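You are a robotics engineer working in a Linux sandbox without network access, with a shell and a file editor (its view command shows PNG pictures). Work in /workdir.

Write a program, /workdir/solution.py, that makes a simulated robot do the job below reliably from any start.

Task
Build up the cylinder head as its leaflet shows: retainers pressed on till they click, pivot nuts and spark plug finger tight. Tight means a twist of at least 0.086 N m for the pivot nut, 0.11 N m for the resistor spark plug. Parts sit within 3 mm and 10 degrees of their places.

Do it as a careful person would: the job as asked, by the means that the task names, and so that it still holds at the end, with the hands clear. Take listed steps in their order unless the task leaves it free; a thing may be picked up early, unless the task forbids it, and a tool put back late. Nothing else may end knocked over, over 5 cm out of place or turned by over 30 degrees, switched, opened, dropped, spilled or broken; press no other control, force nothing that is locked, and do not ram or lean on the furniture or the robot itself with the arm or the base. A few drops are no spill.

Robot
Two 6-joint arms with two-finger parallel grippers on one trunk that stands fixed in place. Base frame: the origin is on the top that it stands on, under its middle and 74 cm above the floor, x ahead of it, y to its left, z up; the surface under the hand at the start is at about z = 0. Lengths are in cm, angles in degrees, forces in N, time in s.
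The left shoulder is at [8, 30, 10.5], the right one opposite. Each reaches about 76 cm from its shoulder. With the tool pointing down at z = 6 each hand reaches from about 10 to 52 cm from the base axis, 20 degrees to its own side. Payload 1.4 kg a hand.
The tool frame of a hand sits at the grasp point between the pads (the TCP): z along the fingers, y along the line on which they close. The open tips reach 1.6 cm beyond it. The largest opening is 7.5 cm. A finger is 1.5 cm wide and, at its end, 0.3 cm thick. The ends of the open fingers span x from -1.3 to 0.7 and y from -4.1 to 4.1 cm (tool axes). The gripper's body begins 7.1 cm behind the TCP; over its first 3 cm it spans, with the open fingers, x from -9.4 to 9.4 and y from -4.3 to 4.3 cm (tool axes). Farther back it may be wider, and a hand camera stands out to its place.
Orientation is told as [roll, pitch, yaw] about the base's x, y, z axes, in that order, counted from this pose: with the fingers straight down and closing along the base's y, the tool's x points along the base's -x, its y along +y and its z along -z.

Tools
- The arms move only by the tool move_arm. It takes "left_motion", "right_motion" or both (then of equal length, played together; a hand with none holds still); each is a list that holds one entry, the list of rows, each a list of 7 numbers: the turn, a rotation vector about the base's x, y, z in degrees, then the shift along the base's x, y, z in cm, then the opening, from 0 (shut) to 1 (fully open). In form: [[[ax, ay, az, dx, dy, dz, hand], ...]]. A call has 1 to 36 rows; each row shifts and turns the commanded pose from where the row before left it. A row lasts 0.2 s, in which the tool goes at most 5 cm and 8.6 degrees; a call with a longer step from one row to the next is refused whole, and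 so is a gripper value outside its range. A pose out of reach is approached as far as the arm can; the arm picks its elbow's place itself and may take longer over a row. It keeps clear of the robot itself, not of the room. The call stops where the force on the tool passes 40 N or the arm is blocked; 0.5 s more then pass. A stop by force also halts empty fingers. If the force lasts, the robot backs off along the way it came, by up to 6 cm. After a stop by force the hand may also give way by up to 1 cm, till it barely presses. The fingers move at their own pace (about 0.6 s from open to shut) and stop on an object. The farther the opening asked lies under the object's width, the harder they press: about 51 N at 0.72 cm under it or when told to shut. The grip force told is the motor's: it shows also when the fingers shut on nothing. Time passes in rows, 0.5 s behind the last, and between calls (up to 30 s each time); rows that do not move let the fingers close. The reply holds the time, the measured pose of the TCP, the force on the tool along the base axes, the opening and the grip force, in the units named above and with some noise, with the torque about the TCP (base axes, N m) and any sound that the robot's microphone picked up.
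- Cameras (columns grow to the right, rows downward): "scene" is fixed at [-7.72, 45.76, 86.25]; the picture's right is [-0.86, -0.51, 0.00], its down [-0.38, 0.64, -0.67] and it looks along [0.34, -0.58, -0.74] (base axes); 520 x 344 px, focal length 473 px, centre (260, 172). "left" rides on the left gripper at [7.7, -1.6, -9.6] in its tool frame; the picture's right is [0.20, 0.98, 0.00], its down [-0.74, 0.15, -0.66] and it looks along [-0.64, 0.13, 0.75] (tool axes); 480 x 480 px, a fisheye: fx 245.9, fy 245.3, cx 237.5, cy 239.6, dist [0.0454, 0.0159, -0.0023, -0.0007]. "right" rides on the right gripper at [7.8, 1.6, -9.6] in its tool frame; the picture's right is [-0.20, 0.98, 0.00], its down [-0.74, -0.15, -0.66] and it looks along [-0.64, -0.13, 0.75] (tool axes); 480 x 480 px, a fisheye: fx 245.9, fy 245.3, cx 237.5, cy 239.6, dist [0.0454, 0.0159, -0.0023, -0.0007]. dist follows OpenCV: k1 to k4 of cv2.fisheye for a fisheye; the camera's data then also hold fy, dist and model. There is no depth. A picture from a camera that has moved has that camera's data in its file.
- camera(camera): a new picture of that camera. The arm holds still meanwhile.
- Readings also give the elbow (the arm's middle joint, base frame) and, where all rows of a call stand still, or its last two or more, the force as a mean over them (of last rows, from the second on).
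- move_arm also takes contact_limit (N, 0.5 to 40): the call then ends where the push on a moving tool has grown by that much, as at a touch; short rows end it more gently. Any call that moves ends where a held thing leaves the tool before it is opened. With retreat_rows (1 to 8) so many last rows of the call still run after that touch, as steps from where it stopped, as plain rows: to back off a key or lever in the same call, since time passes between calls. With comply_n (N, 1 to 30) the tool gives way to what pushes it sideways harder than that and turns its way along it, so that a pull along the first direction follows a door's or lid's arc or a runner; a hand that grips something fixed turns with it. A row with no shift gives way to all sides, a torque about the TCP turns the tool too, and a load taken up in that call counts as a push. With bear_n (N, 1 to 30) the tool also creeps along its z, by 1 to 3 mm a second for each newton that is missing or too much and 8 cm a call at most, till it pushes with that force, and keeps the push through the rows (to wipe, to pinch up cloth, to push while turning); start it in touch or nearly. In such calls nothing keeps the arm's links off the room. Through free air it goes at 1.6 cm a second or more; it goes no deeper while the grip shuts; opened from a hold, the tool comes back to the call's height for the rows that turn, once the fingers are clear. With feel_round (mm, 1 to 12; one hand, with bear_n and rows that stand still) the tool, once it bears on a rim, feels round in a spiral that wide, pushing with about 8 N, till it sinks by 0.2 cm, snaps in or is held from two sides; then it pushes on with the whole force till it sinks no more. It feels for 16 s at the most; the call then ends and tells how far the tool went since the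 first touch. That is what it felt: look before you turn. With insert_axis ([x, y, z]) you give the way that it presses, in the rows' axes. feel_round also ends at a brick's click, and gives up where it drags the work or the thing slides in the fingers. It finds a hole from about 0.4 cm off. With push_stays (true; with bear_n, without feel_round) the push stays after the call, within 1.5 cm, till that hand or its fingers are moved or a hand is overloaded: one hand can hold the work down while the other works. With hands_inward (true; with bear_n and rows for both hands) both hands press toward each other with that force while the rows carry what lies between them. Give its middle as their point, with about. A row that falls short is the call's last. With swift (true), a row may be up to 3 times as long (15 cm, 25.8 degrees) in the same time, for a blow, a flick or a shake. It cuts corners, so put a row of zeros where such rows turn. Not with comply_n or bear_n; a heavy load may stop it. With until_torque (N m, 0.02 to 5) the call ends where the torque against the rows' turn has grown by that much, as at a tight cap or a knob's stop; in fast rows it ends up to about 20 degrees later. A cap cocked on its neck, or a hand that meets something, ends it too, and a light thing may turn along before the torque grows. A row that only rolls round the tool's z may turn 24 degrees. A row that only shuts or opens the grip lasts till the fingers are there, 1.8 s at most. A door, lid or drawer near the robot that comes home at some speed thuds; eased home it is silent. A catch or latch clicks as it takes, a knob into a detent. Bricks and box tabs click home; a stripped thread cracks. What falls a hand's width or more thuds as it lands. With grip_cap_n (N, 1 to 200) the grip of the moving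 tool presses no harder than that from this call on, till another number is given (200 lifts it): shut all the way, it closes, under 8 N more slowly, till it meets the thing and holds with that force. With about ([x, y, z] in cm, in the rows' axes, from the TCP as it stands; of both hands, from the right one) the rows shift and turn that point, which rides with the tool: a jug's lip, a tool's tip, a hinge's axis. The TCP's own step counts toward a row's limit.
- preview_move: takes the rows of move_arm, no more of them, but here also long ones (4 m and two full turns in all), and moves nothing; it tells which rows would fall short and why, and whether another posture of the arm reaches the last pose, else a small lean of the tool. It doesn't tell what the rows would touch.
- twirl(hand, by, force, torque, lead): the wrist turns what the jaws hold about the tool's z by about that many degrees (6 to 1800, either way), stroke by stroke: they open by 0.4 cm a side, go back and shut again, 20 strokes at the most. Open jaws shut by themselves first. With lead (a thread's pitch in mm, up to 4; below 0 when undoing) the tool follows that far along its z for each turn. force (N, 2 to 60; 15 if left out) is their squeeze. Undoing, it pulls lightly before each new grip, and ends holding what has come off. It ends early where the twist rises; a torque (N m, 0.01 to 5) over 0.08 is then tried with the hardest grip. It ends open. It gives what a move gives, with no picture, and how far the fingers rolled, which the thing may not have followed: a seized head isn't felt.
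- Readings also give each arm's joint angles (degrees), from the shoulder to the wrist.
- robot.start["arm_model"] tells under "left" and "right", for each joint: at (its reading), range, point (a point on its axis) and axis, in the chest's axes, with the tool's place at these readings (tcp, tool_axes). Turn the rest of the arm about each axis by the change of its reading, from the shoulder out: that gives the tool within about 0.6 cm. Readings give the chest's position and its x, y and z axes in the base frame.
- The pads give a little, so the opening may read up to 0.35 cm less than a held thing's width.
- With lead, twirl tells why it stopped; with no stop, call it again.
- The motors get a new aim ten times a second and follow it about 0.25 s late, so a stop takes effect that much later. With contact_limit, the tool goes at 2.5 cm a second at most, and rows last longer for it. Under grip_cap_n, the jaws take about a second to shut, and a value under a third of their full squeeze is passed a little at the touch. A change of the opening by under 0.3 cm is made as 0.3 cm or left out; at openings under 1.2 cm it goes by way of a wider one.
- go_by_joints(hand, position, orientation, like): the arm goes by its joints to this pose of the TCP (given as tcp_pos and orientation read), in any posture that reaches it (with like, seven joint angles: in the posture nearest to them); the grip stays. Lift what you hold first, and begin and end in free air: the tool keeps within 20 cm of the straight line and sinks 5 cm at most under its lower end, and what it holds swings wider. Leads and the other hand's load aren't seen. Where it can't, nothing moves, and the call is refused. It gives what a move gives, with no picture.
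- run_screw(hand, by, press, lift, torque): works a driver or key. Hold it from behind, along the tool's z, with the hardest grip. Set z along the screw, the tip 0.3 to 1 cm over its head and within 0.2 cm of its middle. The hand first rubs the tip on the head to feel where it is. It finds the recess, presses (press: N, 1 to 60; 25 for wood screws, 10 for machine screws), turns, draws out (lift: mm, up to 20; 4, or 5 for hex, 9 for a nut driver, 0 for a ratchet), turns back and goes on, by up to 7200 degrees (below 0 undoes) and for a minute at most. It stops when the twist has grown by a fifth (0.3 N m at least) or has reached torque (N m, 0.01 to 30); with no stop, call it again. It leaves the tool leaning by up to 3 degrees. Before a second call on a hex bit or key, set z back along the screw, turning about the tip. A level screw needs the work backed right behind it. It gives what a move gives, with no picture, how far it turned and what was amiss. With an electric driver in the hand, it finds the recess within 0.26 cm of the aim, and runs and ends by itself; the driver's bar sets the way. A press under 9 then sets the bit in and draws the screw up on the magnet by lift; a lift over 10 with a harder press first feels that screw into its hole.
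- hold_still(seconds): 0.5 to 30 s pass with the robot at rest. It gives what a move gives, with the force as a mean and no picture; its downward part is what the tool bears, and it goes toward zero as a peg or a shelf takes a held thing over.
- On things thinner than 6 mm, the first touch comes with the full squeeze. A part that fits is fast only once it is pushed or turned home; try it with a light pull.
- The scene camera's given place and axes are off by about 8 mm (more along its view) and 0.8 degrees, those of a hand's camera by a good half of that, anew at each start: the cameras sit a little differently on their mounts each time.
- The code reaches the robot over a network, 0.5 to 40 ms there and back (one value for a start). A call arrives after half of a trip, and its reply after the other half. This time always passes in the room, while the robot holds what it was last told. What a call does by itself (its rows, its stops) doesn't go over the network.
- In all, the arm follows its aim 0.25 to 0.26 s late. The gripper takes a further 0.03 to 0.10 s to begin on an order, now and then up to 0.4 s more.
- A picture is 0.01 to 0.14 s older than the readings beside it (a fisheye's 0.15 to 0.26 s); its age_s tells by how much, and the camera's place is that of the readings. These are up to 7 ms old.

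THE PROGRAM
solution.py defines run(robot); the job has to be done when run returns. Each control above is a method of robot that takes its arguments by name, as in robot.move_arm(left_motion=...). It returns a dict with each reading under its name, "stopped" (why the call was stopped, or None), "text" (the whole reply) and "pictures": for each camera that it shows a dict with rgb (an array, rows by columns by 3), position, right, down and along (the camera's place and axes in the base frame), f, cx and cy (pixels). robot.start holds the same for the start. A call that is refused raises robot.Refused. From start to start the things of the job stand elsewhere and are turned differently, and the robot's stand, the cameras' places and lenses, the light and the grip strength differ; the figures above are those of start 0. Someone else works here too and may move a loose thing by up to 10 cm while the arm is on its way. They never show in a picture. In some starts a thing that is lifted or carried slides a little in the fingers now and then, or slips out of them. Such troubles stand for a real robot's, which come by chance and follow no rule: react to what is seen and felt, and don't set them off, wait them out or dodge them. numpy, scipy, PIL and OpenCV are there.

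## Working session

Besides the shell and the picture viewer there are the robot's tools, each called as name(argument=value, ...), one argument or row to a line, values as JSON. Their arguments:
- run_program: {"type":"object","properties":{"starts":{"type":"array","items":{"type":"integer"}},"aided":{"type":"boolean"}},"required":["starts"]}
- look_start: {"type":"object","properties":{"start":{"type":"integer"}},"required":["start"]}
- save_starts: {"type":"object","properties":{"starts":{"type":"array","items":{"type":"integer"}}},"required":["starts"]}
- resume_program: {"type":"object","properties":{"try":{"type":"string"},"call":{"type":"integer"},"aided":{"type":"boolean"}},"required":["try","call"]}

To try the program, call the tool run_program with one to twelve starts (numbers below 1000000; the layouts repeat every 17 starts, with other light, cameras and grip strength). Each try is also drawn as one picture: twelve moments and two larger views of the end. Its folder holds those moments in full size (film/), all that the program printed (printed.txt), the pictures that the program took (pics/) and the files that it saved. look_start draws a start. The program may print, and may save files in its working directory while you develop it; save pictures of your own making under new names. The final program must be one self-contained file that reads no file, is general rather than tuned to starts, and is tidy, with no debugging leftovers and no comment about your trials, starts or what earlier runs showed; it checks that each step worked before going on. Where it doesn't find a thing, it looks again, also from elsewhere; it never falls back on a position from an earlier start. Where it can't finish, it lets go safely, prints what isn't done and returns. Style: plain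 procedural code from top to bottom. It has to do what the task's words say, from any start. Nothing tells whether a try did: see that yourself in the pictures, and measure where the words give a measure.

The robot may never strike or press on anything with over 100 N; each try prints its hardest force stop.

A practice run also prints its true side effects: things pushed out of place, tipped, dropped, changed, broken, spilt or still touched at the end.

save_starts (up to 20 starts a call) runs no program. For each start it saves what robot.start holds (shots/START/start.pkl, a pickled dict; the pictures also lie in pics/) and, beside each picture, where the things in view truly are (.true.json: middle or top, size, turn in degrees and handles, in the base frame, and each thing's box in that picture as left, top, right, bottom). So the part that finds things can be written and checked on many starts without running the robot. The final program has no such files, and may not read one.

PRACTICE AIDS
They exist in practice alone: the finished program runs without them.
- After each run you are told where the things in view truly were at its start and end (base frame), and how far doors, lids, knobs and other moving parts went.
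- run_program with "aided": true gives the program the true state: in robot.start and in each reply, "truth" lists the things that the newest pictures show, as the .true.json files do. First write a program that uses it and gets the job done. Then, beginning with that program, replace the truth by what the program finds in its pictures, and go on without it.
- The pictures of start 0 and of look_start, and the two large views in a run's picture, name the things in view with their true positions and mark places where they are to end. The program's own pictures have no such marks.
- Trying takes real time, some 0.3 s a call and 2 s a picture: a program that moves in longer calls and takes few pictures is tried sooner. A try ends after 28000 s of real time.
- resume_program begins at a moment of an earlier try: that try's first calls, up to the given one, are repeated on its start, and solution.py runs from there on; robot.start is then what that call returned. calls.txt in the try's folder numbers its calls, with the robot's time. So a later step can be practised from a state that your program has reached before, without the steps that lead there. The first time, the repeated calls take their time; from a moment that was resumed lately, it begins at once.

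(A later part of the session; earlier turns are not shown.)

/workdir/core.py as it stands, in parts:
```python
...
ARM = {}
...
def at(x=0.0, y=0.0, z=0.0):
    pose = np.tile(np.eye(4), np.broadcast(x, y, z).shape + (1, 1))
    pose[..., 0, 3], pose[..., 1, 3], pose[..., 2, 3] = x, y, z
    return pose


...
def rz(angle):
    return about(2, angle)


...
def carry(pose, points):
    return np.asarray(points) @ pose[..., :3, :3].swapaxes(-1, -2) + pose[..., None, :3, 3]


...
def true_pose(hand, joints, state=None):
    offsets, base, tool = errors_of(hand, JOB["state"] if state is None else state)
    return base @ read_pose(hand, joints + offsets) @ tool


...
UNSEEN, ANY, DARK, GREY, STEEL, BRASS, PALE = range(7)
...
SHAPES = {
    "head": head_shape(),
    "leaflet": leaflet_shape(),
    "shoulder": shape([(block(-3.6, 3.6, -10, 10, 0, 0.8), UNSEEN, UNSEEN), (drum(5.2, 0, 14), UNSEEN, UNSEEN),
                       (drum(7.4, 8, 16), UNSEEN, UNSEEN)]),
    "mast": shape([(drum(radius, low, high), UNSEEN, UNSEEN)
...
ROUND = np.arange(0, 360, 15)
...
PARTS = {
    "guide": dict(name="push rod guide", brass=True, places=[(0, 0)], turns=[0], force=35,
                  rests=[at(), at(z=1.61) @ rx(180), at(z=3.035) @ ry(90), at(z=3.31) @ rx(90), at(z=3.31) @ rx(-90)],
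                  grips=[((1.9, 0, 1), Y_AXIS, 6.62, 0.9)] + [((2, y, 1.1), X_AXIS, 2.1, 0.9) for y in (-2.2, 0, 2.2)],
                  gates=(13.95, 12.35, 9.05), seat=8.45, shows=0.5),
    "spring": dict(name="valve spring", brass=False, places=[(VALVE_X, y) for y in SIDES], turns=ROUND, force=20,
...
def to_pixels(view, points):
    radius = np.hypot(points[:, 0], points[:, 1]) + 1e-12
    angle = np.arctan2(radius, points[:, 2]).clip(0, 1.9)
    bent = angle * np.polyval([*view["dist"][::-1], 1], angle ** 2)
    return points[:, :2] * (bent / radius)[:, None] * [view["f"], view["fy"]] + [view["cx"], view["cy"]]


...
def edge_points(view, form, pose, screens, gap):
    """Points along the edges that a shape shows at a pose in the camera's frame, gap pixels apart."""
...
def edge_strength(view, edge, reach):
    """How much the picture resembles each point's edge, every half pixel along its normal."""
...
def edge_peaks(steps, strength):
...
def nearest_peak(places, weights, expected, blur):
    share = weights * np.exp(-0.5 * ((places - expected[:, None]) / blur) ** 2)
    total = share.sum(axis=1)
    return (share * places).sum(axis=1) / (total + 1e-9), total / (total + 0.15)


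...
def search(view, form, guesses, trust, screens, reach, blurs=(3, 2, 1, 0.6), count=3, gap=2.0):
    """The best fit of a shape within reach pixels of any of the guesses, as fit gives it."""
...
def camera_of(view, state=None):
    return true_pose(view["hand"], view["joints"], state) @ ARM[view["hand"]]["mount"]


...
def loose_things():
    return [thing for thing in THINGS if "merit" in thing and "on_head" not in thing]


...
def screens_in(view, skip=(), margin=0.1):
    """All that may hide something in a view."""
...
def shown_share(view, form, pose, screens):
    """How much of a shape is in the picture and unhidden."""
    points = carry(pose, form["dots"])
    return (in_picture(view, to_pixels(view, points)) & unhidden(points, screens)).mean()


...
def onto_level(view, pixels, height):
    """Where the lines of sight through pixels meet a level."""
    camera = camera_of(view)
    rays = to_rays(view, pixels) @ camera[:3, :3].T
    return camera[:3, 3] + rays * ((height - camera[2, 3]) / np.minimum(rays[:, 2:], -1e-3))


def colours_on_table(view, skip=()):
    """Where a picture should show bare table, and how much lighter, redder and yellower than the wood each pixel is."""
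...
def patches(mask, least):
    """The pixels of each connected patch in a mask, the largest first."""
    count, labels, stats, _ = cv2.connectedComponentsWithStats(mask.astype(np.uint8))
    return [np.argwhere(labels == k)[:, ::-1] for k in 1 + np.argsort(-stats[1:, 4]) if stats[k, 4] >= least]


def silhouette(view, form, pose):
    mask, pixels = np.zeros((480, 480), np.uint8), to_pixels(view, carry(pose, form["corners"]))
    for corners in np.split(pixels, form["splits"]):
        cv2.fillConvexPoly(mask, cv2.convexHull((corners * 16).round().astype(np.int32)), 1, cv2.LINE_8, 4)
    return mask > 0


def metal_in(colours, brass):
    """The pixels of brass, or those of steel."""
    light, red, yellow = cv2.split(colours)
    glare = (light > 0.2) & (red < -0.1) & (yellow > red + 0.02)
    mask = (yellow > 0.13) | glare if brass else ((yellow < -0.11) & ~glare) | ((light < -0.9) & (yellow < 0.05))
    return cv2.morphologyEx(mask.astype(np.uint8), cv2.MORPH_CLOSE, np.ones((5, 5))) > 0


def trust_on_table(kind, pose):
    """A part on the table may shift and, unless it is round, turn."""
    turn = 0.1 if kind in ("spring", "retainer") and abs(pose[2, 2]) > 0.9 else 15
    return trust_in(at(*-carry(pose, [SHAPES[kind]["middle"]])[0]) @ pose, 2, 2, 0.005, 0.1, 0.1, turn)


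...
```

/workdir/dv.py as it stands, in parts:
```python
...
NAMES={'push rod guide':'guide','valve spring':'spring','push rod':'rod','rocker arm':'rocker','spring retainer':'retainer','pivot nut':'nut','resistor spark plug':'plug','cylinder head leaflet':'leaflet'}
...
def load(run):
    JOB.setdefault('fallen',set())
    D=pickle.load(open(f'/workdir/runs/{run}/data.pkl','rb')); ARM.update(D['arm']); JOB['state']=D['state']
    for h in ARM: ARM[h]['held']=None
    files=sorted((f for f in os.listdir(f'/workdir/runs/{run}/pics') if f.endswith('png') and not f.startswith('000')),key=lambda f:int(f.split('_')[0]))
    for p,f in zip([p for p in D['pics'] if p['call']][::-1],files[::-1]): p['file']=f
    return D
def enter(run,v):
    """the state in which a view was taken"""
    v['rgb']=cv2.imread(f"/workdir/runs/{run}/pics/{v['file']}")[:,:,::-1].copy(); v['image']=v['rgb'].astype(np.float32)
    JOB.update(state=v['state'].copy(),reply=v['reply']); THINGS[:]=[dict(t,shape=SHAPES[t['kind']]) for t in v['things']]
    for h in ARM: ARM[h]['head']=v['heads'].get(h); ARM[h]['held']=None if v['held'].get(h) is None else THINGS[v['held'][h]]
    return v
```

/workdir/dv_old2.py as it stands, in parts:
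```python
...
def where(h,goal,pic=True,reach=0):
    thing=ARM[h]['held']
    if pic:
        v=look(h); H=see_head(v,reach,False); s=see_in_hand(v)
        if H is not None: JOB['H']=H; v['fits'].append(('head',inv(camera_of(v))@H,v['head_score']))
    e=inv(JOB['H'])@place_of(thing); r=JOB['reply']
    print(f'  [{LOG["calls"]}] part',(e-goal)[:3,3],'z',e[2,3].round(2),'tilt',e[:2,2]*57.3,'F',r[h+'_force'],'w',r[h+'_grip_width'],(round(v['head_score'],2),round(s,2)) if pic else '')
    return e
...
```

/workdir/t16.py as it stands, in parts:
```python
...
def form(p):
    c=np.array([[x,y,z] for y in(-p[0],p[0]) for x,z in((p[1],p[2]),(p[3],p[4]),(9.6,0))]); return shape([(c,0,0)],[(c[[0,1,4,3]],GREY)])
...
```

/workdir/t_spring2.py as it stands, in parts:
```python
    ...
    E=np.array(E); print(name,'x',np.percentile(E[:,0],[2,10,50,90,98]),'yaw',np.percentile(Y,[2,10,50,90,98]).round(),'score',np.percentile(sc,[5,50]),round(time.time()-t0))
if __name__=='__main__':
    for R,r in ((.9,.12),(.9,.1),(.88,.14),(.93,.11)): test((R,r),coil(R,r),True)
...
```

```bash
cd /workdir; cat src/c_see.py; sed -n 85,213p src/b_shapes.py
```

```text
# ---------------------------------------------------------------- fitting shapes to the hand cameras' pictures

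def to_pixels(view, points):
    radius = np.hypot(points[:, 0], points[:, 1]) + 1e-12
    angle = np.arctan2(radius, points[:, 2]).clip(0, 1.9)
    bent = angle * np.polyval([*view["dist"][::-1], 1], angle ** 2)
    return points[:, :2] * (bent / radius)[:, None] * [view["f"], view["fy"]] + [view["cx"], view["cy"]]


def to_rays(view, pixels):
    flat = (np.asarray(pixels, float) - [view["cx"], view["cy"]]) / [view["f"], view["fy"]]
    angle = bent = norm(flat, axis=1)
    for _ in range(8):
        angle = bent / np.polyval([*view["dist"][::-1], 1], angle ** 2)
    return np.c_[unit(flat) * np.sin(angle)[:, None], np.cos(angle)]


def in_picture(view, pixels):
    return (pixels > 4).all(axis=1) & (pixels < 475).all(axis=1) & (norm(pixels - [view["cx"], view["cy"]], axis=1) < 272)


def crossed(form, eye, points, grow=-0.02, far=1.0):
    """Which of a shape's solids lie on the line of sight to each point."""
    near = form["planes"][:, :3] @ eye + form["planes"][:, 3] - grow
    fall = near - (points @ form["planes"][:, :3].T + form["planes"][:, 3] - grow)
    cut = near / np.where(abs(fall) < 1e-9, 1e-9, fall)
    enter = np.maximum.reduceat(np.where(fall > 0, cut, np.where(near > 0, np.inf, 0)), form["firsts"], axis=1)
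    leave = np.minimum.reduceat(np.where(fall < 0, cut, far), form["firsts"], axis=1)
    return enter < np.minimum(leave, far)


def unhidden(points, screens):
    """Which points (camera's frame) no screen hides. A screen is a shape, its pose and a margin."""
    free, rays = np.ones(len(points), bool), unit(points)
    for form, pose, margin in screens:
        back, middle = inv(pose), carry(pose, [form["middle"]])[0]
        near = free & (norm(middle - rays * (rays @ middle).clip(0)[:, None], axis=1) < form["radius"] + 2 * abs(margin))
        if near.any():
            free[near] = ~crossed(form, back[:3, 3], carry(back, points[near]), margin).any(axis=1)
    return free


def edge_points(view, form, pose, screens, gap):
    """Points along the edges that a shape shows at a pose in the camera's frame, gap pixels apart."""
    eye, (first, last) = inv(pose)[:3, 3], form["ends"].swapaxes(0, 1)
    facing = np.einsum("ekj,ej->ek", form["normals"], eye - first) > 0
    outline = facing[:, 0] != facing[:, 1]
    looks = np.where(outline, form["looks"][:, 0], np.where(facing[:, 0], form["looks"][:, 1], UNSEEN))
    edges = np.flatnonzero(looks)
    lengths = norm(to_pixels(view, carry(pose, first[edges])) - to_pixels(view, carry(pose, last[edges])), axis=1) / gap
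    marks = np.r_[0, np.cumsum(lengths)]
    along = np.arange(0.5, marks[-1])
    which = np.searchsorted(marks, along) - 1
    edges = edges[which]
    points = first[edges] + ((along - marks[which]) / lengths[which])[:, None] * (last - first)[edges]
    pixels = to_pixels(view, carry(pose, points))
    keep = in_picture(view, pixels) & unhidden(carry(pose, points), [(form, pose, -0.02), *screens])
    edges, points, pixels = edges[keep], points[keep], pixels[keep]
    ways = unit(last - first)[edges]
    normals = unit(to_pixels(view, carry(pose, points + 0.01 * ways)) - pixels)[:, ::-1] * [-1, 1]
    outward = np.where(form["owners"][edges, None] < 0, np.cross(ways, form["normals"][edges, 0]), form["normals"][edges].sum(axis=1))
    normals *= np.sign(((to_pixels(view, carry(pose, points + 0.01 * outward)) - pixels) * normals).sum(axis=1) + 1e-12)[:, None]
    behind = crossed(form, eye, carry(inv(pose), to_rays(view, pixels + 0.8 * normals)), 0, 1e3)
    keep = ~((behind & (form["outlines"] == looks[edges, None])).any(axis=1) & outline[edges] & (looks[edges] != ANY))
    return dict(points=points[keep], pixels=pixels[keep], normals=normals[keep], looks=looks[edges][keep])


def edge_strength(view, edge, reach):
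    """How much the picture resembles each point's edge, every half pixel along its normal."""
    steps = np.arange(-reach - 1, reach + 1.01, 0.5)
    colour = 0
    for side in (-1, 0, 1):
        spots = (edge["pixels"] + side * edge["normals"][:, ::-1] * [1, -1])[:, None] + steps[:, None] * edge["normals"][:, None]
        colour = colour + cv2.remap(view["image"], spots.astype(np.float32), None, cv2.INTER_LINEAR, borderMode=cv2.BORDER_REPLICATE) / 3
    rise, level = colour[:, 3:-1] - colour[:, 1:-3], (colour[:, 4:] + colour[:, :-4]) / 2 + 15
    lighter = rise.mean(axis=2) / level.mean(axis=2)
    bluer = rise[..., 2] / level[..., 2] - rise[..., 0] / level[..., 0]
    looks = edge["looks"][:, None]
    dark, grey = lighter.clip(0), 2 * (-bluer).clip(0)
    strengths = {DARK: dark, GREY: grey, STEEL: np.hypot(0.6 * dark, grey), BRASS: np.hypot(2 * bluer.clip(0), 0.5 * lighter),
                 PALE: np.hypot((-rise[..., 2] / level[..., 2]).clip(0), grey)}
    return steps[2:-2], np.select([looks == look for look in strengths], list(strengths.values()), np.hypot(lighter, 2 * bluer))


def edge_peaks(steps, strength):
    before, middle, after = strength[:, :-2], strength[:, 1:-1], strength[:, 2:]
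    peak = (middle > before) & (middle >= after) & (middle > 0.035)
    places = steps[1:-1] + 0.25 * (before - after) / np.where(peak, before - 2 * middle + after, -1)
    weights = np.where(peak, middle ** 2 / (middle ** 2 + 0.01), 0)
    best = np.argsort(-weights, axis=1)[:, :6]
    return np.take_along_axis(places, best, axis=1), np.take_along_axis(weights, best, axis=1)


def nearest_peak(places, weights, expected, blur):
    share = weights * np.exp(-0.5 * ((places - expected[:, None]) / blur) ** 2)
    total = share.sum(axis=1)
    return (share * places).sum(axis=1) / (total + 1e-9), total / (total + 0.15)


def edge_slopes(view, pose, edge):
    """How the points move along their normals as the shape shifts and turns in its own frame."""
    seen = carry(pose, edge["points"])
    slopes = np.stack([((to_pixels(view, seen + 1e-3 * pose[:3, k]) - edge["pixels"]) * edge["normals"]).sum(axis=1)
                       for k in range(3)], axis=1) * 1e3
    return np.c_[slopes, np.radians(np.cross(edge["points"], slopes))]


def fit(view, form, pose, trust, screens=(), blurs=(4, 2, 1, 0.6), prior=None, gap=2.0, others=()):
    """Draws a shape (posed in the camera's frame) onto the picture's edges; trust weighs the prior pose.

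    Others are further views, each with this camera's pose in its own frame and with its screens. Gives
    the pose, the share of its edges that were found, and the weight of what the pictures tell.
    """
    prior = pose if prior is None else prior
    for blur in blurs:
        found = []
        for picture, link, hiders in [(view, np.eye(4), screens), *others]:
            edge = edge_points(picture, form, link @ pose, hiders, gap)
            if len(edge["pixels"]) >= 8:
                found.append((*edge_peaks(*edge_strength(picture, edge, np.ceil(3 * blur + 1))), edge_slopes(picture, link @ pose, edge)))
        if not found:
            return pose, 0.0, np.zeros((6, 6))
        *peaks, slopes = map(np.concatenate, zip(*found))
        home, step = to_step(inv(pose) @ prior), np.zeros(6)
        for _ in range(10):
            places, weights = nearest_peak(*peaks, slopes @ step, blur)
            weighted = slopes.T * weights / (4 * blur ** 2)
            step = np.linalg.solve(weighted @ slopes + trust, weighted @ places + trust @ home)
        pose = pose @ from_step(step)
    return pose, nearest_peak(*peaks, slopes @ step, 0.6)[1].mean(), weighted @ slopes


def evidence(views, form, pose):
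    """How much the views, as fit takes them, speak for a pose: hidden edges count as if they were found by chance."""
    total = 0
    for weight, (view, link, screens) in zip((1,) if len(views) == 1 else (0.67, 1.33), views):
        edge = edge_points(view, form, link @ pose, [], 1.5)
        shown = unhidden(carry(link @ pose, edge["points"]), screens)
        if shown.sum() >= 8:
            found = nearest_peak(*edge_peaks(*edge_strength(view, edge, 3)), np.zeros(len(shown)), 0.6)[1]
            total += weight * (shown * (found - 0.55)).mean()
    return total


def shift_scores(view, edge, shifts):
    """How well the picture bears out the edges as they shift along their normals, for each row of shifts."""
    steps, strength = edge_strength(view, edge, int(abs(shifts).max()) + 2)
    strength = cv2.GaussianBlur((strength ** 2 / (strength ** 2 + 0.01)).astype(np.float32), (9, 1), 3)
    return strength[np.arange(len(strength)), ((shifts - steps[0]) * 2).round().astype(int)].mean(axis=1)


def best_shifts(view, form, pose, screens, reach, count):
    """The scores and poses to which sliding the shape across the picture, by up to reach pixels, fits it best."""
    edge = edge_points(view, form, pose, screens, 3)
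    if len(edge["pixels"]) < 8:
        return []
    grid = np.arange(-reach, reach + 0.1, 1.5)
    shifts = np.stack(np.meshgrid(grid, grid), axis=-1).reshape(-1, 2)
    scores, middle, found = shift_scores(view, edge, shifts @ edge["normals"].T), edge["pixels"].mean(axis=0), []
    for _ in range(count):
        shift = shifts[scores.argmax()]
        turn = np.degrees(np.cross(*to_rays(view, [middle, middle + shift])))
        found.append((scores.max(), from_step(np.r_[0, 0, 0, turn]) @ pose))
        scores[norm(shifts - shift, axis=1) < 6] = 0
    return found


def search(view, form, guesses, trust, screens, reach, blurs=(3, 2, 1, 0.6), count=3, gap=2.0):
    """The best fit of a shape within reach pixels of any of the guesses, as fit gives it."""
    starts = [(score, start, guess) for guess in guesses
              for score, start in (best_shifts(view, form, guess, screens, reach, count) if reach else [(0, guess)])]
    fits = [fit(view, form, start, trust, screens, blurs, guess, gap)
            for _, start, guess in sorted(starts, key=lambda start: -start[0])[:count]]
    return max(fits, key=lambda result: result[1], default=(guesses[0], 0.0, np.zeros((6, 6))))


def within(*spreads):
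    """The trust in a pose that may be off by so much along and about its own axes."""
    return np.diag(np.array(spreads, float) ** -2.0)


def trust_in(pose, *spreads):
    """The trust in a pose whose spreads are told along and about the axes of the frame that it is given in."""
    change = np.kron(np.eye(2), pose[:3, :3])
    change[:3, 3:] = np.radians(np.cross(pose[:3, 3], pose[:3, :3].T).T)
    return change.T @ within(*spreads) @ change


def view_of(hand, picture):
    other = other_than(hand)
    return dict(picture, hand=hand, image=picture["rgb"].astype(np.float32), joints=joints_now(hand), width=width_now(hand),
                other_joints=joints_now(other), other_width=width_now(other))


def look(hand):
    return view_of(hand, JOB["robot"].camera(camera=hand)["pictures"][hand])


def camera_of(view, state=None):
    return true_pose(view["hand"], view["joints"], state) @ ARM[view["hand"]]["mount"]


def find_mount(view):
    """Where the camera sits on its gripper, from a picture of the open fingers."""
    guess = inv(MOUNT[view["hand"]])
    trust = trust_in(guess, 0.4, 0.4, 0.4, 0.3, 0.3, 0.3)
    return inv(fit(view, hand_shape(round(view["width"], 1)), guess, trust, blurs=(10, 7, 4, 2, 1, 0.6))[0])


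def add_thing(kind, **facts):
    THINGS.append(dict(facts, kind=kind, shape=SHAPES[kind]))
    return THINGS[-1]


def things_of(kind):
    return [thing for thing in THINGS if thing["kind"] == kind]


def things_but(skip):
    return [thing for thing in THINGS if not any(thing is skipped for skipped in skip)]


def loose_things():
    return [thing for thing in THINGS if "merit" in thing and "on_head" not in thing]


def forget(thing):
    THINGS[:] = things_but([thing])


def middle_of(thing):
    return carry(place_of(thing), [thing["shape"]["middle"]])[0]


def place_of(thing):
    """A thing's pose in the room, or in the hand that holds it."""
    for hand in HANDS:
        if ARM[hand]["held"] is thing:
            return tool_now(hand) @ thing["in_hand"]
    return head_pose() @ thing["on_head"] if "on_head" in thing else thing["pose"]


def link_poses(hand, joints):
    shoulder = at(*ARM[hand]["base"]) @ rz(joints[0]) @ at(ARM[hand]["shoulder"][0], 0, ARM[hand]["shoulder"][1]) @ ry(joints[1])
    return shoulder, shoulder @ at(z=ARM[hand]["links"][0]) @ ry(joints[2])


def screens_in(view, skip=(), margin=0.1):
    """All that may hide something in a view."""
    hand, other, back = view["hand"], other_than(view["hand"]), inv(camera_of(view))
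    links = (*link_poses(other, view["other_joints"]), link_poses(hand, view["joints"])[0])
    return [(hand_shape(round(view["width"], 1)), inv(ARM[hand]["mount"]), 0.15 + margin / 4),
            (hand_shape(round(view["other_width"], 1)), back @ true_pose(other, view["other_joints"]), 0.1 + 1.5 * margin),
            *[(SHAPES["link"], back @ pose, margin) for pose in links],
            *[(thing["shape"], back @ place_of(thing), margin) for thing in things_but(skip)]]


def shown_share(view, form, pose, screens):
    """How much of a shape is in the picture and unhidden."""
    points = carry(pose, form["dots"])
    return (in_picture(view, to_pixels(view, points)) & unhidden(points, screens)).mean()


def learn_from(view, pose, told):
    """Calibrates the arm by the head's pose in its camera's frame."""
    weight = inv(inv(told + 1e-6 * np.eye(6)) + inv(within(0.08, 0.08, 0.08, 0.25, 0.25, 0.2)))
    calibrate(lambda state: to_step(inv(pose) @ inv(camera_of(view, state)) @ head_pose(state)), weight)


def see_head(view, reaches=(4, 12), learn=False):
    """Notes where the head is by this arm's reckoning, seeking it within so many pixels. False if the view doesn't show it."""
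    screens, guess, fits = screens_in(view, things_of("head")), inv(camera_of(view)) @ head_pose(), []
    for reach in reaches:
        if all(score < 0.6 for _, score, _ in fits):
            trust, blurs = trust_in(at(z=-10), *[0.035 * reach] * 3, *[0.12 * reach] * 3), (5, 3, 2, 1, 0.6)[2 * (reach < 10):]
            fits.append(search(view, SHAPES["head"], [guess], trust, screens, reach, blurs, gap=3))
    pose, score, told = max(fits, key=lambda result: result[1])
    if score > 0.55 and learn:
        learn_from(view, pose, told)
    ARM[view["hand"]]["head"] = camera_of(view) @ (pose if score > 0.45 else guess)
    return score > 0.55
                   (drum(0.745, DECK, 9.09, VALVE_X, y), ANY, UNSEEN), (drum(0.3, DECK, 10.5, VALVE_X, y), ANY, UNSEEN),
                   (drum(0.26, 10.5, 12.31, VALVE_X, y), ANY, UNSEEN)]
        loops.append((ring(0.418, DECK, ROD_X, y), DARK))
    return shape(solids, loops)


def guide_shape():
    """Origin between the holes for the studs, x toward the channel."""
    solids = [(block(-0.96, 0.965, -3.31, 3.31, 0, 0.21), BRASS, UNSEEN),
              (block(0.965, 3.035, -3.31, 3.31, 1.36, 1.61), BRASS, ANY),
              (block(0.965, 1.165, -3.31, 3.31, 0, 1.36), BRASS, UNSEEN),
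              (block(2.835, 3.035, -3.31, 3.31, 0, 1.36), BRASS, UNSEEN)]
    return shape(solids, [loop for y in SIDES for loop in ((ring(0.64, 0.21, 0, y), ANY), (ring(0.376, 1.61, ROD_X, y), DARK),
                                                            (ring(0.64, 0, 0, y)[::-1], ANY), (ring(0.376, 1.36, ROD_X, y)[::-1], ANY))])


def rocker_shape():
    """Origin under the hole, x toward the dome for the push rod."""
    half = np.r_[ring(0.88, 0, ROD_X, corners=16)[:5], [[-1.2, 0.92, 0], [-3.06, 0.62, 0]]]
    plate = np.r_[half, half * [1, -1, 1]]
    wall = np.array([[x, y, z] for y in (0.78, 0.9)
                     for x, z in ((-1.09, 0.76), (-1.09, 1.38), (-0.72, 1.69), (0.76, 1.69), (2.01, 1.07), (2.01, 0.76))])
    lug = block(-2.95, -1.92, 0.38, 0.62, 0, 0.49)
    solids = [np.r_[plate + [0, 0, 0.49], plate + [0, 0, 0.76]], wall, wall * [1, -1, 1], lug, lug * [1, -1, 1],
              np.r_[ring(0.57, 0.76, ROD_X), ring(0.43, 1.04, ROD_X), ring(0.17, 1.19, ROD_X)], drum(0.66, 0.1, 0.49, ROD_X)]
    pad = block(-3.03, -2.03, -0.45, 0.45, 0.79, 0.79)[[0, 4, 6, 2]]
    return shape([(corners, STEEL, UNSEEN) for corners in solids], [(ring(0.43, 0.76), DARK), (ring(0.43, 0.49)[::-1], DARK), (pad, ANY)])


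def rod_shape():
    end = np.r_[ring(0.1, 0.02, corners=12), ring(0.23, 0.1, corners=12), ring(0.3, 0.3, corners=12)]
    return shape([(np.r_[end, [0, 0, ROD_LENGTH] - end], ANY, UNSEEN)])


@lru_cache(None)
def coil_shape(phase):
    """The gleam along a spring's wire: six turns, of which the outer ones are closed."""
    turn = np.arange(0, 2161, 30)
    height = np.interp(turn, [0, 260, 400, 1760, 1900, 2160], [0.11, 0.23, 0.4, 2.6, 2.77, 2.89])
    cuts = carry(rz(turn + phase) @ at(1.03, 0, height) @ rx(90), ring(0.09, 0, corners=6))
    form = shape([(np.r_[first, last], PALE, UNSEEN) for first, last in zip(cuts, cuts[1:])])
    lengthwise = norm(form["ends"][:, 0] - form["ends"][:, 1], axis=1) > 0.3
    return dict(form, **{key: form[key][lengthwise] for key in ("ends", "normals", "looks", "owners")})


def leaflet_shape():
    """An easel of card; x points away from the reader."""
    corners = np.array([[x, y, z] for y in (-21.15, 21.15) for x, z in ((-9.62, 0.08), (5.2, 26.45), (9.6, 0))])
    form = shape([(corners, UNSEEN, UNSEEN)], [(corners[[0, 1, 4, 3]], GREY)])
    front = np.linspace(np.linspace(corners[0], corners[1], 20), np.linspace(corners[3], corners[4], 20), 29)
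    return dict(form, dots=np.r_[form["dots"], front.reshape(-1, 3)])


SHAPES = {
    "head": head_shape(),
    "leaflet": leaflet_shape(),
    "shoulder": shape([(block(-3.6, 3.6, -10, 10, 0, 0.8), UNSEEN, UNSEEN), (drum(5.2, 0, 14), UNSEEN, UNSEEN),
                       (drum(7.4, 8, 16), UNSEEN, UNSEEN)]),
    "mast": shape([(drum(radius, low, high), UNSEEN, UNSEEN)
                   for radius, low, high in ((5.4, 0, 3.5), (3.2, 0, 8), (5.2, 8, 50))]),
    "link": shape([(block(-4.5, 4.5, -4.5, 4.5, -4, 30), UNSEEN, UNSEEN)]),
    "stand": shape([(block(-1.6, 1.6, -8.4, 4.05, 0, 2.6), ANY, ANY), (block(-1.58, 1.58, -9.55, 5.2, 0, 0.1), ANY, UNSEEN)],
                   [(ring(0.37, 2.6, 0, y), DARK) for y in ROD_HOLES] + [(ring(0.7, 2.6, 0, -6.6), DARK)]),
    "guide": guide_shape(),
    "rocker": rocker_shape(),
    "rod": rod_shape(),
    "spring": shape([(drum(1.08, 0.03, 2.97), GREY, UNSEEN)]),
    "retainer": shape([(np.r_[drum(1.09, 0.54, 0.84), drum(1.03, 0.48, 0.9)], BRASS, UNSEEN), (drum(0.68, 0, 0.5), BRASS, UNSEEN)],
                      [(ring(0.35, 0.9), ANY), (ring(0.35, 0)[::-1], ANY)]),
    "nut": shape([(carry(rz(30), drum(0.866, 1.16, 2.36, corners=6)), BRASS, ANY),
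                  (np.r_[ring(0.57, 0), drum(0.665, 0.3, 1.16)], BRASS, UNSEEN)],
                 [(ring(0.425, 0)[::-1], DARK), (ring(0.425, 2.36), DARK)]),
    "plug": shape([(drum(0.69, 0, 1.19), DARK, UNSEEN), (drum(1.015, 1.19, 1.95), ANY, UNSEEN),
                   (drum(1.03, 1.95, 3.05), UNSEEN, UNSEEN), (np.r_[ring(0.65, 3.05), ring(0.59, 6.38)], PALE, UNSEEN),
                   (drum(0.23, 6.38, 7.3), ANY, UNSEEN)]),
}


@lru_cache(128)
def hand_shape(width):
    """The gripper in the tool's frame at an opening, with its camera."""
    def section(z, front, back, inner, outer, outer_back):
        return np.array([[front, inner, z], [front, outer, z], [back, inner, z], [back, outer_back, z]])

    tip, middle = section(1.455, 0.603, -0.575, 0.008, 0.289, 0.289), section(-0.943, 0.561, -2.654, 0.069, 0.707, 0.5)
    root = section(-5.1, 0.632, -6.469, 0.36, 2.339, 1.5)
    finger = [(np.r_[tip, middle], DARK), (np.r_[middle, root], DARK), (block(-6, 0.9, 0.1, 2.6, -7.4, -4.8), UNSEEN)]
    solids = [((corners + [0, width / 2, 0]) * [1, side, 1], look, UNSEEN) for side in (1, -1) for corners, look in finger]
    return shape(solids + [(block(-9.4, 0.6, -4.6, 4.6, -10, -6.6), UNSEEN, UNSEEN),
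                           (drum(2.833, -17, -9.8, -4.4, corners=40), DARK, UNSEEN)])


# ---------------------------------------------------------------- the parts and their places

ROUND = np.arange(0, 360, 15)
X_AXIS, Y_AXIS, Z_AXIS = np.eye(3)[:, None]
RADIAL = ring(1, 0, corners=24)[:12]

# rests: how a part lies on the table, and how else it may lie after a fall. grips: where the pads meet it, the lines
# on which they may close, the width and how far the pads' point lies beyond the tool's; the first grip is the one to
# fit it with. gates: the heights at which it may catch on its way down. seat: the height at which it is let go.
# shows: the share of its edges by which it is known to be there. twist: the torque at which it counts as tight.
PARTS = {
    "guide": dict(name="push rod guide", brass=True, places=[(0, 0)], turns=[0], force=35,
                  rests=[at(), at(z=1.61) @ rx(180), at(z=3.035) @ ry(90), at(z=3.31) @ rx(90), at(z=3.31) @ rx(-90)],
                  grips=[((1.9, 0, 1), Y_AXIS, 6.62, 0.9)] + [((2, y, 1.1), X_AXIS, 2.1, 0.9) for y in (-2.2, 0, 2.2)],
                  gates=(13.95, 12.35, 9.05), seat=8.45, shows=0.5),
    "spring": dict(name="valve spring", brass=False, places=[(VALVE_X, y) for y in SIDES], turns=ROUND, force=20,
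                   rests=[at(), at(z=1.1) @ ry(90)], grips=[((0, 0, 2.1), RADIAL, 2.1, 0.9)],
                   gates=(12.3, 9.1), seat=8.45, shows=0.42, length=3),
    "retainer": dict(name="spring retainer", brass=True, places=[(VALVE_X, y) for y in SIDES], turns=ROUND, force=35,
                     rests=[at(), at(z=0.9) @ rx(180), at(z=1.09) @ ry(90)], grips=[((0, 0, 0.7), RADIAL, 2.2, 1.15)],
                     gates=(12.3, 11.8), seat=11.2, shows=0.5),
    "rod": dict(name="push rod", brass=False, places=[(ROD_X, y) for y in SIDES], turns=ROUND, force=35,
                rests=[at(z=0.3) @ ry(90)], grips=[((0, 0, 10.6), RADIAL, 0.6, 0.9), ((0, 0, 6.5), Y_AXIS, 0.6, 0.9)],
                gates=(10.05, 8.42, 4.6), seat=3.8, shows=0.55, length=ROD_LENGTH),
    "rocker": dict(name="rocker arm", brass=False, places=[(0, y) for y in SIDES], turns=[0], force=35,
                   rests=[at(), at(z=1.69) @ rx(180), at(z=0.91) @ rx(90), at(z=0.91) @ rx(-90)],
                   grips=[((0.2, 0, 1.1), Y_AXIS, 1.94, 0.9), ((1.7, 0, 0.75), Y_AXIS, 1.8, 0.9),
                          ((-1.5, 0, 0.7), Y_AXIS, 1.8, 0.9), ((-0.1, 0, 0.7), X_AXIS, 5.95, 0.9)],
                   gates=(13.8, 12.75), seat=12.1, shows=0.5),
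    "nut": dict(name="pivot nut", brass=True, places=[(0, y) for y in SIDES], turns=ROUND, force=35,
                rests=[at(z=0.75) @ ry(90), at(), at(z=2.36) @ rx(180)],
                grips=[((0, 0, 1.75), RADIAL, 1.73, 1.15), ((0, 0, 1.18), Z_AXIS, 2.36, 1.15)],
                gates=(14.0,), seat=13.5, shows=0.5, hexagon=1.85, tight=12.8, twist=0.14),
    "plug": dict(name="spark plug", brass=False, places=[(PLUG_X, 0)], turns=ROUND, force=35,
                 rests=[at(z=0.97) @ ry(90)], grips=[((0, 0, 2.5), Y_AXIS, 2.17, 1.0), ((0, 0, 4.4), Y_AXIS, 1.3, 1.0)],
                 gates=(8.42,), seat=7.8, shows=0.38, hexagon=2.6, tight=7.3, twist=0.18),
}
```

```bash
cd /workdir; cat > t_fall.py <<'E'
"""collect labelled close views of fallen parts"""
from dv import *
out=[]
for s in (69,70,72,73,74,75):
    run=f'040_start{s}'; D=load(run)
    for v in D['pics']:
        if not v.get('tag','').startswith('close_') and 'close_' not in v.get('tag',''): continue
        kind=v['tag'].split('close_')[1].split('/')[0]
        enter(run,v); cam=camera_of(v); tool=true_pose(v['hand'],v['joints'])
        T=[t for t in v['truth'] or [] if NAMES.get(t['name'])==kind]
        if not T: continue
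        t=min(T,key=lambda t:norm(np.array(t['centre'])[:2]-tool[:2,3]))
        d=norm(np.array(t['centre'])[:2]-tool[:2,3])
        if d>2.5: print('far',run,v['call'],kind,d); continue
        out.append((run,v['call'],kind,t))
        v.pop('rgb'); v.pop('image')
pickle.dump(out,open('fall.pkl','wb'))
from collections import Counter
print(Counter((k,t['tilt']) for _,_,k,t in out))
E
python t_fall.py | tail -20
cat > t_fallm.py <<'E'
from dv import *
kind=sys.argv[1]; step=int(sys.argv[2]); R=int(sys.argv[3])
L=[x for x in pickle.load(open('fall.pkl','rb')) if x[2]==kind]
L.sort(key=lambda x:x[3]['tilt']); L=L[::step]; tiles=[]; cache={}
for run,call,k,t in L:
    if run not in cache: cache[run]=load(run)
    D=cache[run]; ARM.update(D['arm'])
    v=enter(run,dict(next(p for p in D['pics'] if p['call']==call)))
    p=to_pixels(v,carry(inv(camera_of(v)),[t['centre']]))[0]
    im=cv2.getRectSubPix(v['rgb'],(2*R,2*R),tuple(map(float,p))); im=cv2.resize(im,(150,150),interpolation=cv2.INTER_CUBIC)
    cv2.putText(im,f"{run[9:]}:{call} t{t['tilt']}",(2,12),0,.42,(255,255,255),1); tiles.append(im)
while len(tiles)%8: tiles.append(tiles[0]*0)
cv2.imwrite('v/a.png',np.vstack([np.hstack(tiles[i:i+8]) for i in range(0,len(tiles),8)])[:,:,::-1])
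E
rm -f v/a.png; python t_fallm.py retainer 3 36
```

```text
far 040_start75 390 rocker 7.851095574846568
far 040_start75 392 rocker 7.948681123170187
far 040_start75 395 rocker 8.096100271589776
far 040_start75 397 rocker 8.017849492758682
far 040_start75 399 rocker 8.111429439578636
Counter({('nut', 90): 80, ('retainer', 0): 75, ('rocker', 0): 65, ('rocker', 180): 31, ('retainer', 180): 30, ('guide', 0): 25, ('guide', 90): 10, ('guide', 180): 10, ('rocker', 90): 10, ('nut', 180): 5, ('rocker', 54): 5, ('rocker', 75): 5, ('nut', 0): 5, ('retainer', 90): 5})
```

View /workdir/v/a.png

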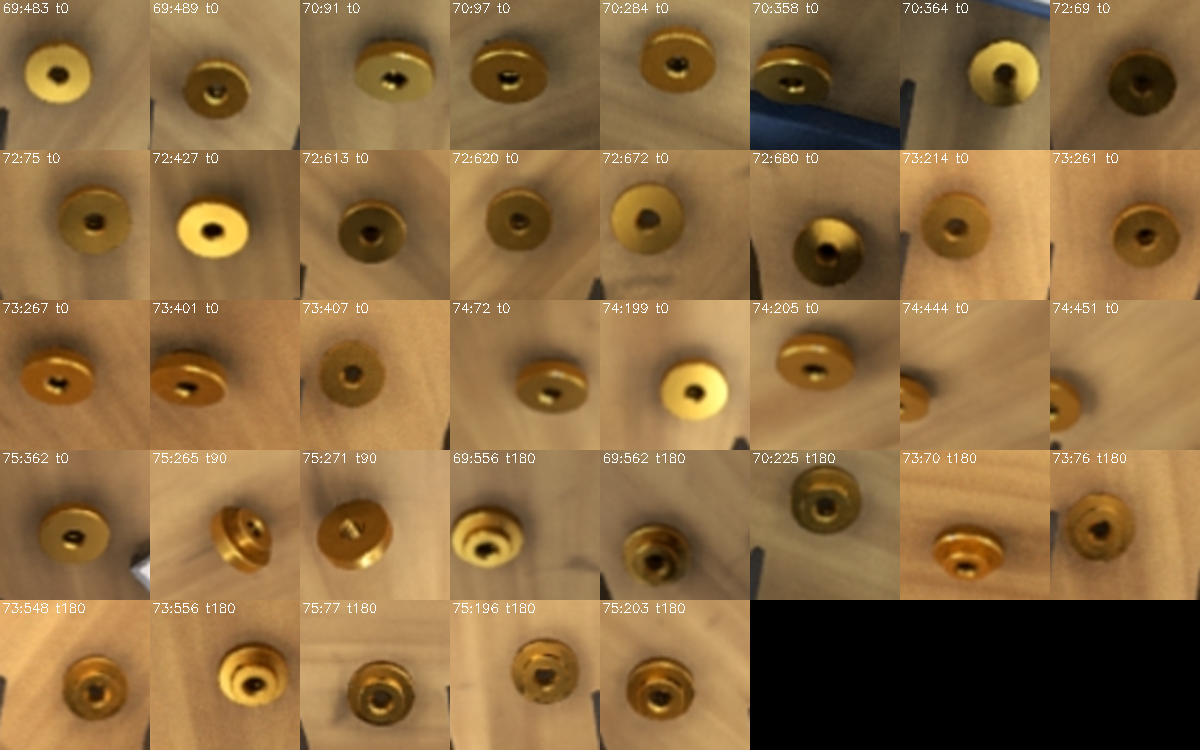

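```bash
cd /workdir; rm -f v/a.png; python t_fallm.py rocker 3 64; sed -n 1,72p src/b_shapes.py
```

```text
# ---------------------------------------------------------------- shapes

UNSEEN, ANY, DARK, GREY, STEEL, BRASS, PALE = range(7)
DECK = 8.42
STUD_TOP = 13.94
SIDES = (-2.1, 2.1)
VALVE_X, ROD_X, PLUG_X = -2.5, 2.0, -7.2
ROD_LENGTH = 11.5
PITCH = 0.125
ROD_HOLES = (-2.2, 2.2)
MOUNT = {
    "left": from_axes([7.8, -1.6, -9.65], [[0.203, 0.979, 0], [-0.738, 0.153, -0.657], [-0.643, 0.133, 0.754]]),
    "right": from_axes([7.8, 1.6, -9.65], [[-0.203, 0.979, 0], [-0.738, -0.153, -0.657], [-0.643, -0.133, 0.754]]),
}


def ring(radius, z, x=0.0, y=0.0, corners=20):
    angle = np.arange(corners) * 2 * np.pi / corners
    return np.c_[x + radius * np.cos(angle), y + radius * np.sin(angle), np.full(corners, z)]


def drum(radius, low, high, x=0.0, y=0.0, corners=20):
    return np.r_[ring(radius, low, x, y, corners), ring(radius, high, x, y, corners)]


def block(x0, x1, y0, y1, z0, z1):
    return np.array([[x, y, z] for x in (x0, x1) for y in (y0, y1) for z in (z0, z1)], float)


def rounded(x0, x1, half, radius, z):
    centres = [(x1 - radius, half - radius), (x0 + radius, half - radius),
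               (x0 + radius, radius - half), (x1 - radius, radius - half)]
    return np.concatenate([np.roll(ring(radius, z, x, y, 24), -6 * k, axis=0)[:7] for k, (x, y) in enumerate(centres)])


def shape(solids, loops=()):
    """Convex solids (corners, look of the outline, look of the creases) and flat loops (corners, look)."""
    ends, normals, looks, owners, planes = [], [], [], [], []
    for owner, (corners, outline, crease) in enumerate(solids):
        hull = ConvexHull(corners)
        for i, neighbours in enumerate(hull.neighbors):
            for k, j in enumerate(neighbours):
                bend = hull.equations[i, :3] @ hull.equations[j, :3]
                if j > i and bend < 0.99999:
                    ends.append(corners[np.delete(hull.simplices[i], k)])
                    normals.append(hull.equations[[i, j], :3])
                    looks.append([outline, crease if bend < 0.75 else UNSEEN])
                    owners.append(owner)
        planes.append(hull.equations[np.unique(hull.equations.round(5), axis=0, return_index=True)[1]])
    for corners, look in loops:
        normal = unit(np.cross(corners[1] - corners[0], corners[len(corners) // 2] - corners[0]))
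        for pair in zip(corners, np.roll(corners, -1, axis=0)):
            ends.append(pair)
            normals.append([normal, normal])
            looks.append([UNSEEN, look])
            owners.append(-1)
    dots = np.concatenate([np.linspace(a, b, int(norm(b - a) / 0.5) + 2) for a, b in ends])
    middle = (dots.min(axis=0) + dots.max(axis=0)) / 2
    return dict(ends=np.array(ends), normals=np.array(normals), looks=np.array(looks), owners=np.array(owners),
                planes=np.concatenate(planes), firsts=np.cumsum([0] + [len(p) for p in planes[:-1]]),
                outlines=np.array([solid[1] for solid in solids]), corners=np.concatenate([s[0] for s in solids]),
                dots=thinned(dots, 0.45),
                splits=np.cumsum([len(solid[0]) for solid in solids[:-1]], dtype=int),
                middle=middle, radius=norm(dots - middle, axis=1).max())


def distances_to(form, points):
    """About how far each point is outside a shape; below zero inside it."""
    depths = points @ form["planes"][:, :3].T + form["planes"][:, 3]
    return np.maximum.reduceat(depths, form["firsts"], axis=1).min(axis=1)
```

View /workdir/v/a.png

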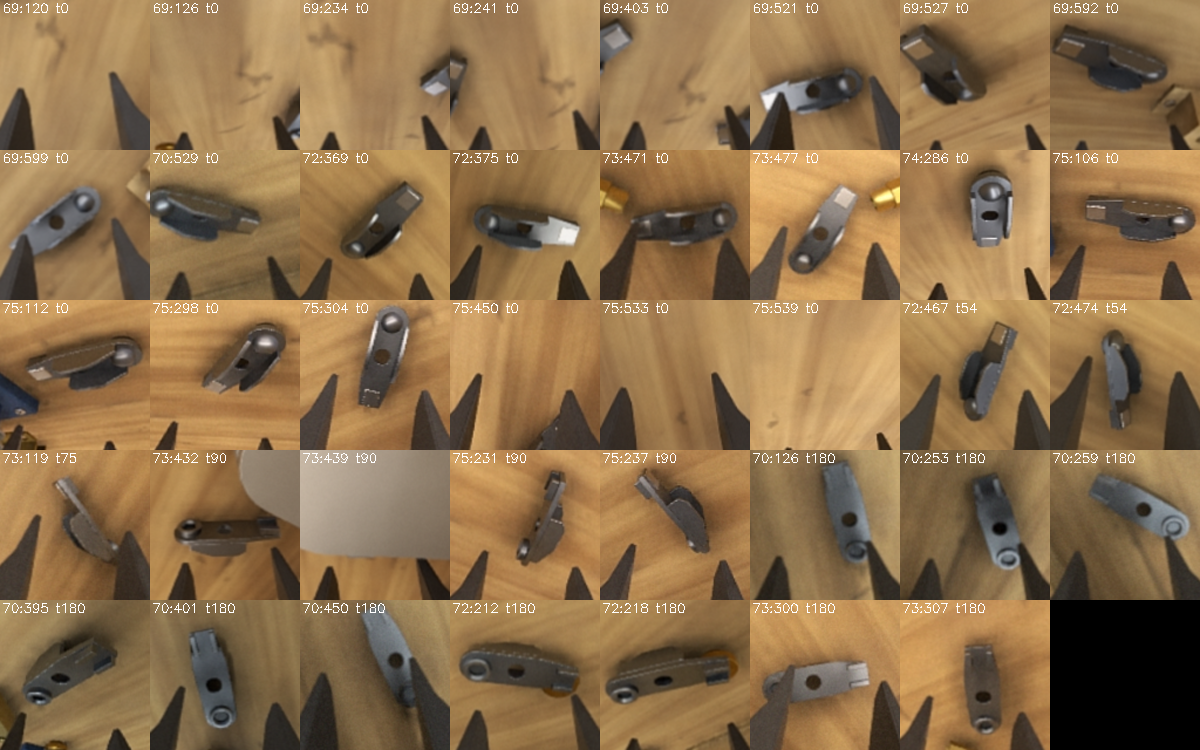

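```bash
cd /workdir; cat > t_fall2.py <<'E'
"""scores of each rest in the labelled close views"""
from dv import *
import multiprocessing as mp
def lined(form):
    sharp=(form['normals'][:,0]*form['normals'][:,1]).sum(axis=1)<0.75
    loop=form['owners']<0
    return dict(form,looks=np.c_[np.where(loop,UNSEEN,ANY),np.where(sharp|loop,ANY,UNSEEN)])
def feats(v,form,pose,screens,metal,bare,grad):
    e=edge_points(v,lined(form),pose,screens,0.7)
    m=np.full((480,480),255,np.uint8); p=e['pixels'].round().astype(int); m[p[:,1],p[:,0]]=0
    d=cv2.distanceTransform(m,cv2.DIST_L2,5)
    drawn=silhouette(v,form,pose); reg=(cv2.dilate(drawn.astype(np.uint8),np.ones((9,9)))>0)&bare
    if reg.sum()<30: return [0]*6
    around=cv2.dilate(drawn.astype(np.uint8),np.ones((11,11)))>0
    ov=(drawn&metal&bare).sum()/(((drawn|metal&around)&bare).sum()+1)
    out=[ov]
    for sg in (1.0,1.6):
        for k in (.05,.12):
            out.append(np.corrcoef(np.exp(-.5*(d[reg]/sg)**2),(grad/(grad+k))[reg])[0,1])
    e=edge_points(v,lined(form),pose,screens,1.5)
    out.append(nearest_peak(*edge_peaks(*edge_strength(v,e,3)),np.zeros(len(e['pixels'])),0.6)[1].mean() if len(e['pixels'])>8 else 0)
    return out
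def one(x):
    run,call,kind,t=x; D=load(run); v=enter(run,dict(next(p for p in D['pics'] if p['call']==call)))
    cam=camera_of(v); form=SHAPES[kind]; bare,col=colours_on_table(v,loose_things()); metal=metal_in(col,PARTS[kind]['brass']); screens=screens_in(v,loose_things())
    P=[(norm(onto_level(v,[p.mean(axis=0)],.8)[0][:2]-t['centre'][:2]),p) for p in patches(metal&bare,150)]
    if not P or min(P,key=lambda a:a[0])[0]>2.5: return None
    patch=min(P,key=lambda a:a[0])[1]
    L=np.log(cv2.GaussianBlur(v['image'],(0,0),.7)+15); grad=np.sqrt((cv2.Sobel(L,-1,1,0)**2+cv2.Sobel(L,-1,0,1)**2).mean(axis=2))/8
    R=[]
    for rest in PARTS[kind]['rests']:
        middle=carry(rest,[form['middle']])[0]; place=onto_level(v,[patch.mean(axis=0)],middle[2])[0]
        turns=ROUND[:1] if len(PARTS[kind]['turns'])>1 and abs(rest[2,2])>.9 else ROUND
        best=[]
        for half in (turns[:12],turns[12:]):
            if not len(half): continue
            g=inv(cam)@at(*place[:2])@rz(half)@at(*-middle[:2])@rest
            pose,score,_=search(v,form,g,trust_on_table(kind,rest),screens,9,count=4,gap=1.5)
            best.append(([score,*feats(v,form,pose,screens,metal,bare,grad),shown_share(v,form,pose,screens)],cam@pose))
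        R.append(best)
    return x,R
if __name__=='__main__':
    L=pickle.load(open('fall.pkl','rb'))
    with mp.Pool(2) as p: out=[r for r in p.map(one,L,4) if r]
    pickle.dump(out,open('fall2.pkl','wb')); print(len(L),len(out))
E
export OMP_NUM_THREADS=1; time python t_fall2.py
cat > t_fall3.py <<'E'
import pickle,numpy as np
from collections import defaultdict
np.set_printoptions(precision=2,suppress=True,linewidth=200)
O=pickle.load(open('fall2.pkl','rb'))
good={'retainer':{0:[0],180:[1],90:[2]},'rocker':{0:[0],180:[1],90:[2,3],75:[2,3],54:[2,3]},'guide':{0:[0],180:[1],90:[2,3,4]},'nut':{90:[0],0:[1],180:[2]}}
W={'edge':[1,0,0,0,0,0,0],'edge+ov':[1,1,0,0,0,0,0],'n1':[0,0,1,0,0,0,0],'n2':[0,0,0,1,0,0,0],'n3':[0,0,0,0,1,0,0],'n4':[0,0,0,0,0,1,0],'lined':[0,0,0,0,0,0,1],'n2+e':[.5,0,0,1,0,0,0],'n1+e+o':[.5,.5,1,0,0,0,0],'n2+e+o':[.5,.5,0,1,0,0,0],'n2+l':[0,0,0,1,0,0,1],'all':[.5,.5,0,1,0,0,.5]}
for name,w in W.items():
    M=defaultdict(list)
    for (run,call,k,t),R in O:
        if max(b[0][-1] for r in R for b in r)<.9: continue
        s=np.array([max(np.dot(b[0][:7],w) for b in r) for r in R]); g=good[k][t['tilt']]
        M[k[:3]+str(t['tilt'] if t['tilt'] in(0,180) else 90)].append(s[g].max()-np.delete(s,g).max())
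    print(f'{name:8}',' '.join(f'{k}:{(np.array(m)<0).sum()}/{len(m)}({np.median(m):.2f})' for k,m in sorted(M.items())))
E
python t_fall3.py
```

```text
361 300
edge     gui0:0/15(0.22) gui180:0/10(0.19) gui90:0/10(0.29) nut0:0/5(0.17) nut180:0/5(0.14) nut90:0/60(0.31) ret0:11/70(0.07) ret180:22/30(-0.02) ret90:0/5(0.26) roc0:9/39(0.12) roc180:5/29(0.07) roc90:3/19(0.12)
edge+ov  gui0:0/15(0.28) gui180:0/10(0.26) gui90:0/10(0.67) nut0:0/5(0.15) nut180:0/5(0.20) nut90:0/60(0.55) ret0:5/70(0.13) ret180:23/30(-0.05) ret90:0/5(0.49) roc0:8/39(0.15) roc180:3/29(0.11) roc90:4/19(0.23)
n1       gui0:1/15(0.47) gui180:0/10(0.17) gui90:0/10(0.36) nut0:0/5(0.16) nut180:0/5(0.27) nut90:0/60(0.24) ret0:0/70(0.33) ret180:17/30(-0.02) ret90:0/5(0.36) roc0:1/39(0.17) roc180:0/29(0.17) roc90:2/19(0.20)
n2       gui0:1/15(0.48) gui180:0/10(0.18) gui90:0/10(0.34) nut0:0/5(0.18) nut180:0/5(0.29) nut90:0/60(0.25) ret0:0/70(0.32) ret180:20/30(-0.03) ret90:0/5(0.35) roc0:1/39(0.17) roc180:0/29(0.16) roc90:2/19(0.17)
n3       gui0:1/15(0.46) gui180:0/10(0.21) gui90:0/10(0.38) nut0:0/5(0.15) nut180:0/5(0.27) nut90:2/60(0.20) ret0:0/70(0.34) ret180:12/30(0.02) ret90:0/5(0.36) roc0:1/39(0.18) roc180:0/29(0.19) roc90:2/19(0.22)
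n4       gui0:1/15(0.47) gui180:0/10(0.22) gui90:0/10(0.35) nut0:0/5(0.17) nut180:0/5(0.29) nut90:4/60(0.20) ret0:0/70(0.32) ret180:15/30(0.01) ret90:0/5(0.35) roc0:1/39(0.18) roc180:0/29(0.18) roc90:2/19(0.22)
lined    gui0:0/15(0.28) gui180:3/10(0.04) gui90:0/10(0.21) nut0:0/5(0.18) nut180:0/5(0.08) nut90:0/60(0.24) ret0:3/70(0.13) ret180:26/30(-0.03) ret90:0/5(0.23) roc0:4/39(0.10) roc180:1/29(0.10) roc90:4/19(0.11)
n2+e     gui0:1/15(0.67) gui180:0/10(0.30) gui90:0/10(0.49) nut0:0/5(0.25) nut180:0/5(0.36) nut90:0/60(0.42) ret0:0/70(0.38) ret180:19/30(-0.05) ret90:0/5(0.48) roc0:3/39(0.23) roc180:0/29(0.19) roc90:1/19(0.24)
n1+e+o   gui0:1/15(0.64) gui180:0/10(0.35) gui90:0/10(0.69) nut0:0/5(0.22) nut180:0/5(0.36) nut90:0/60(0.51) ret0:0/70(0.44) ret180:18/30(-0.03) ret90:0/5(0.64) roc0:3/39(0.25) roc180:0/29(0.22) roc90:1/19(0.29)
n2+e+o   gui0:1/15(0.68) gui180:0/10(0.36) gui90:0/10(0.67) nut0:0/5(0.23) nut180:0/5(0.38) nut90:0/60(0.50) ret0:0/70(0.42) ret180:20/30(-0.06) ret90:0/5(0.65) roc0:3/39(0.25) roc180:0/29(0.23) roc90:1/19(0.27)
n2+l     gui0:1/15(0.75) gui180:1/10(0.28) gui90:0/10(0.62) nut0:0/5(0.30) nut180:0/5(0.37) nut90:0/60(0.46) ret0:0/70(0.45) ret180:22/30(-0.08) ret90:0/5(0.61) roc0:3/39(0.27) roc180:0/29(0.30) roc90:2/19(0.35)
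all      gui0:0/15(0.84) gui180:0/10(0.41) gui90:0/10(0.80) nut0:0/5(0.30) nut180:0/5(0.41) nut90:0/60(0.60) ret0:0/70(0.49) ret180:21/30(-0.07) ret90:0/5(0.79) roc0:3/39(0.30) roc180:0/29(0.29) roc90:1/19(0.35)
real	1m25.446s
user	2m48.717s
sys	0m0.573s
```

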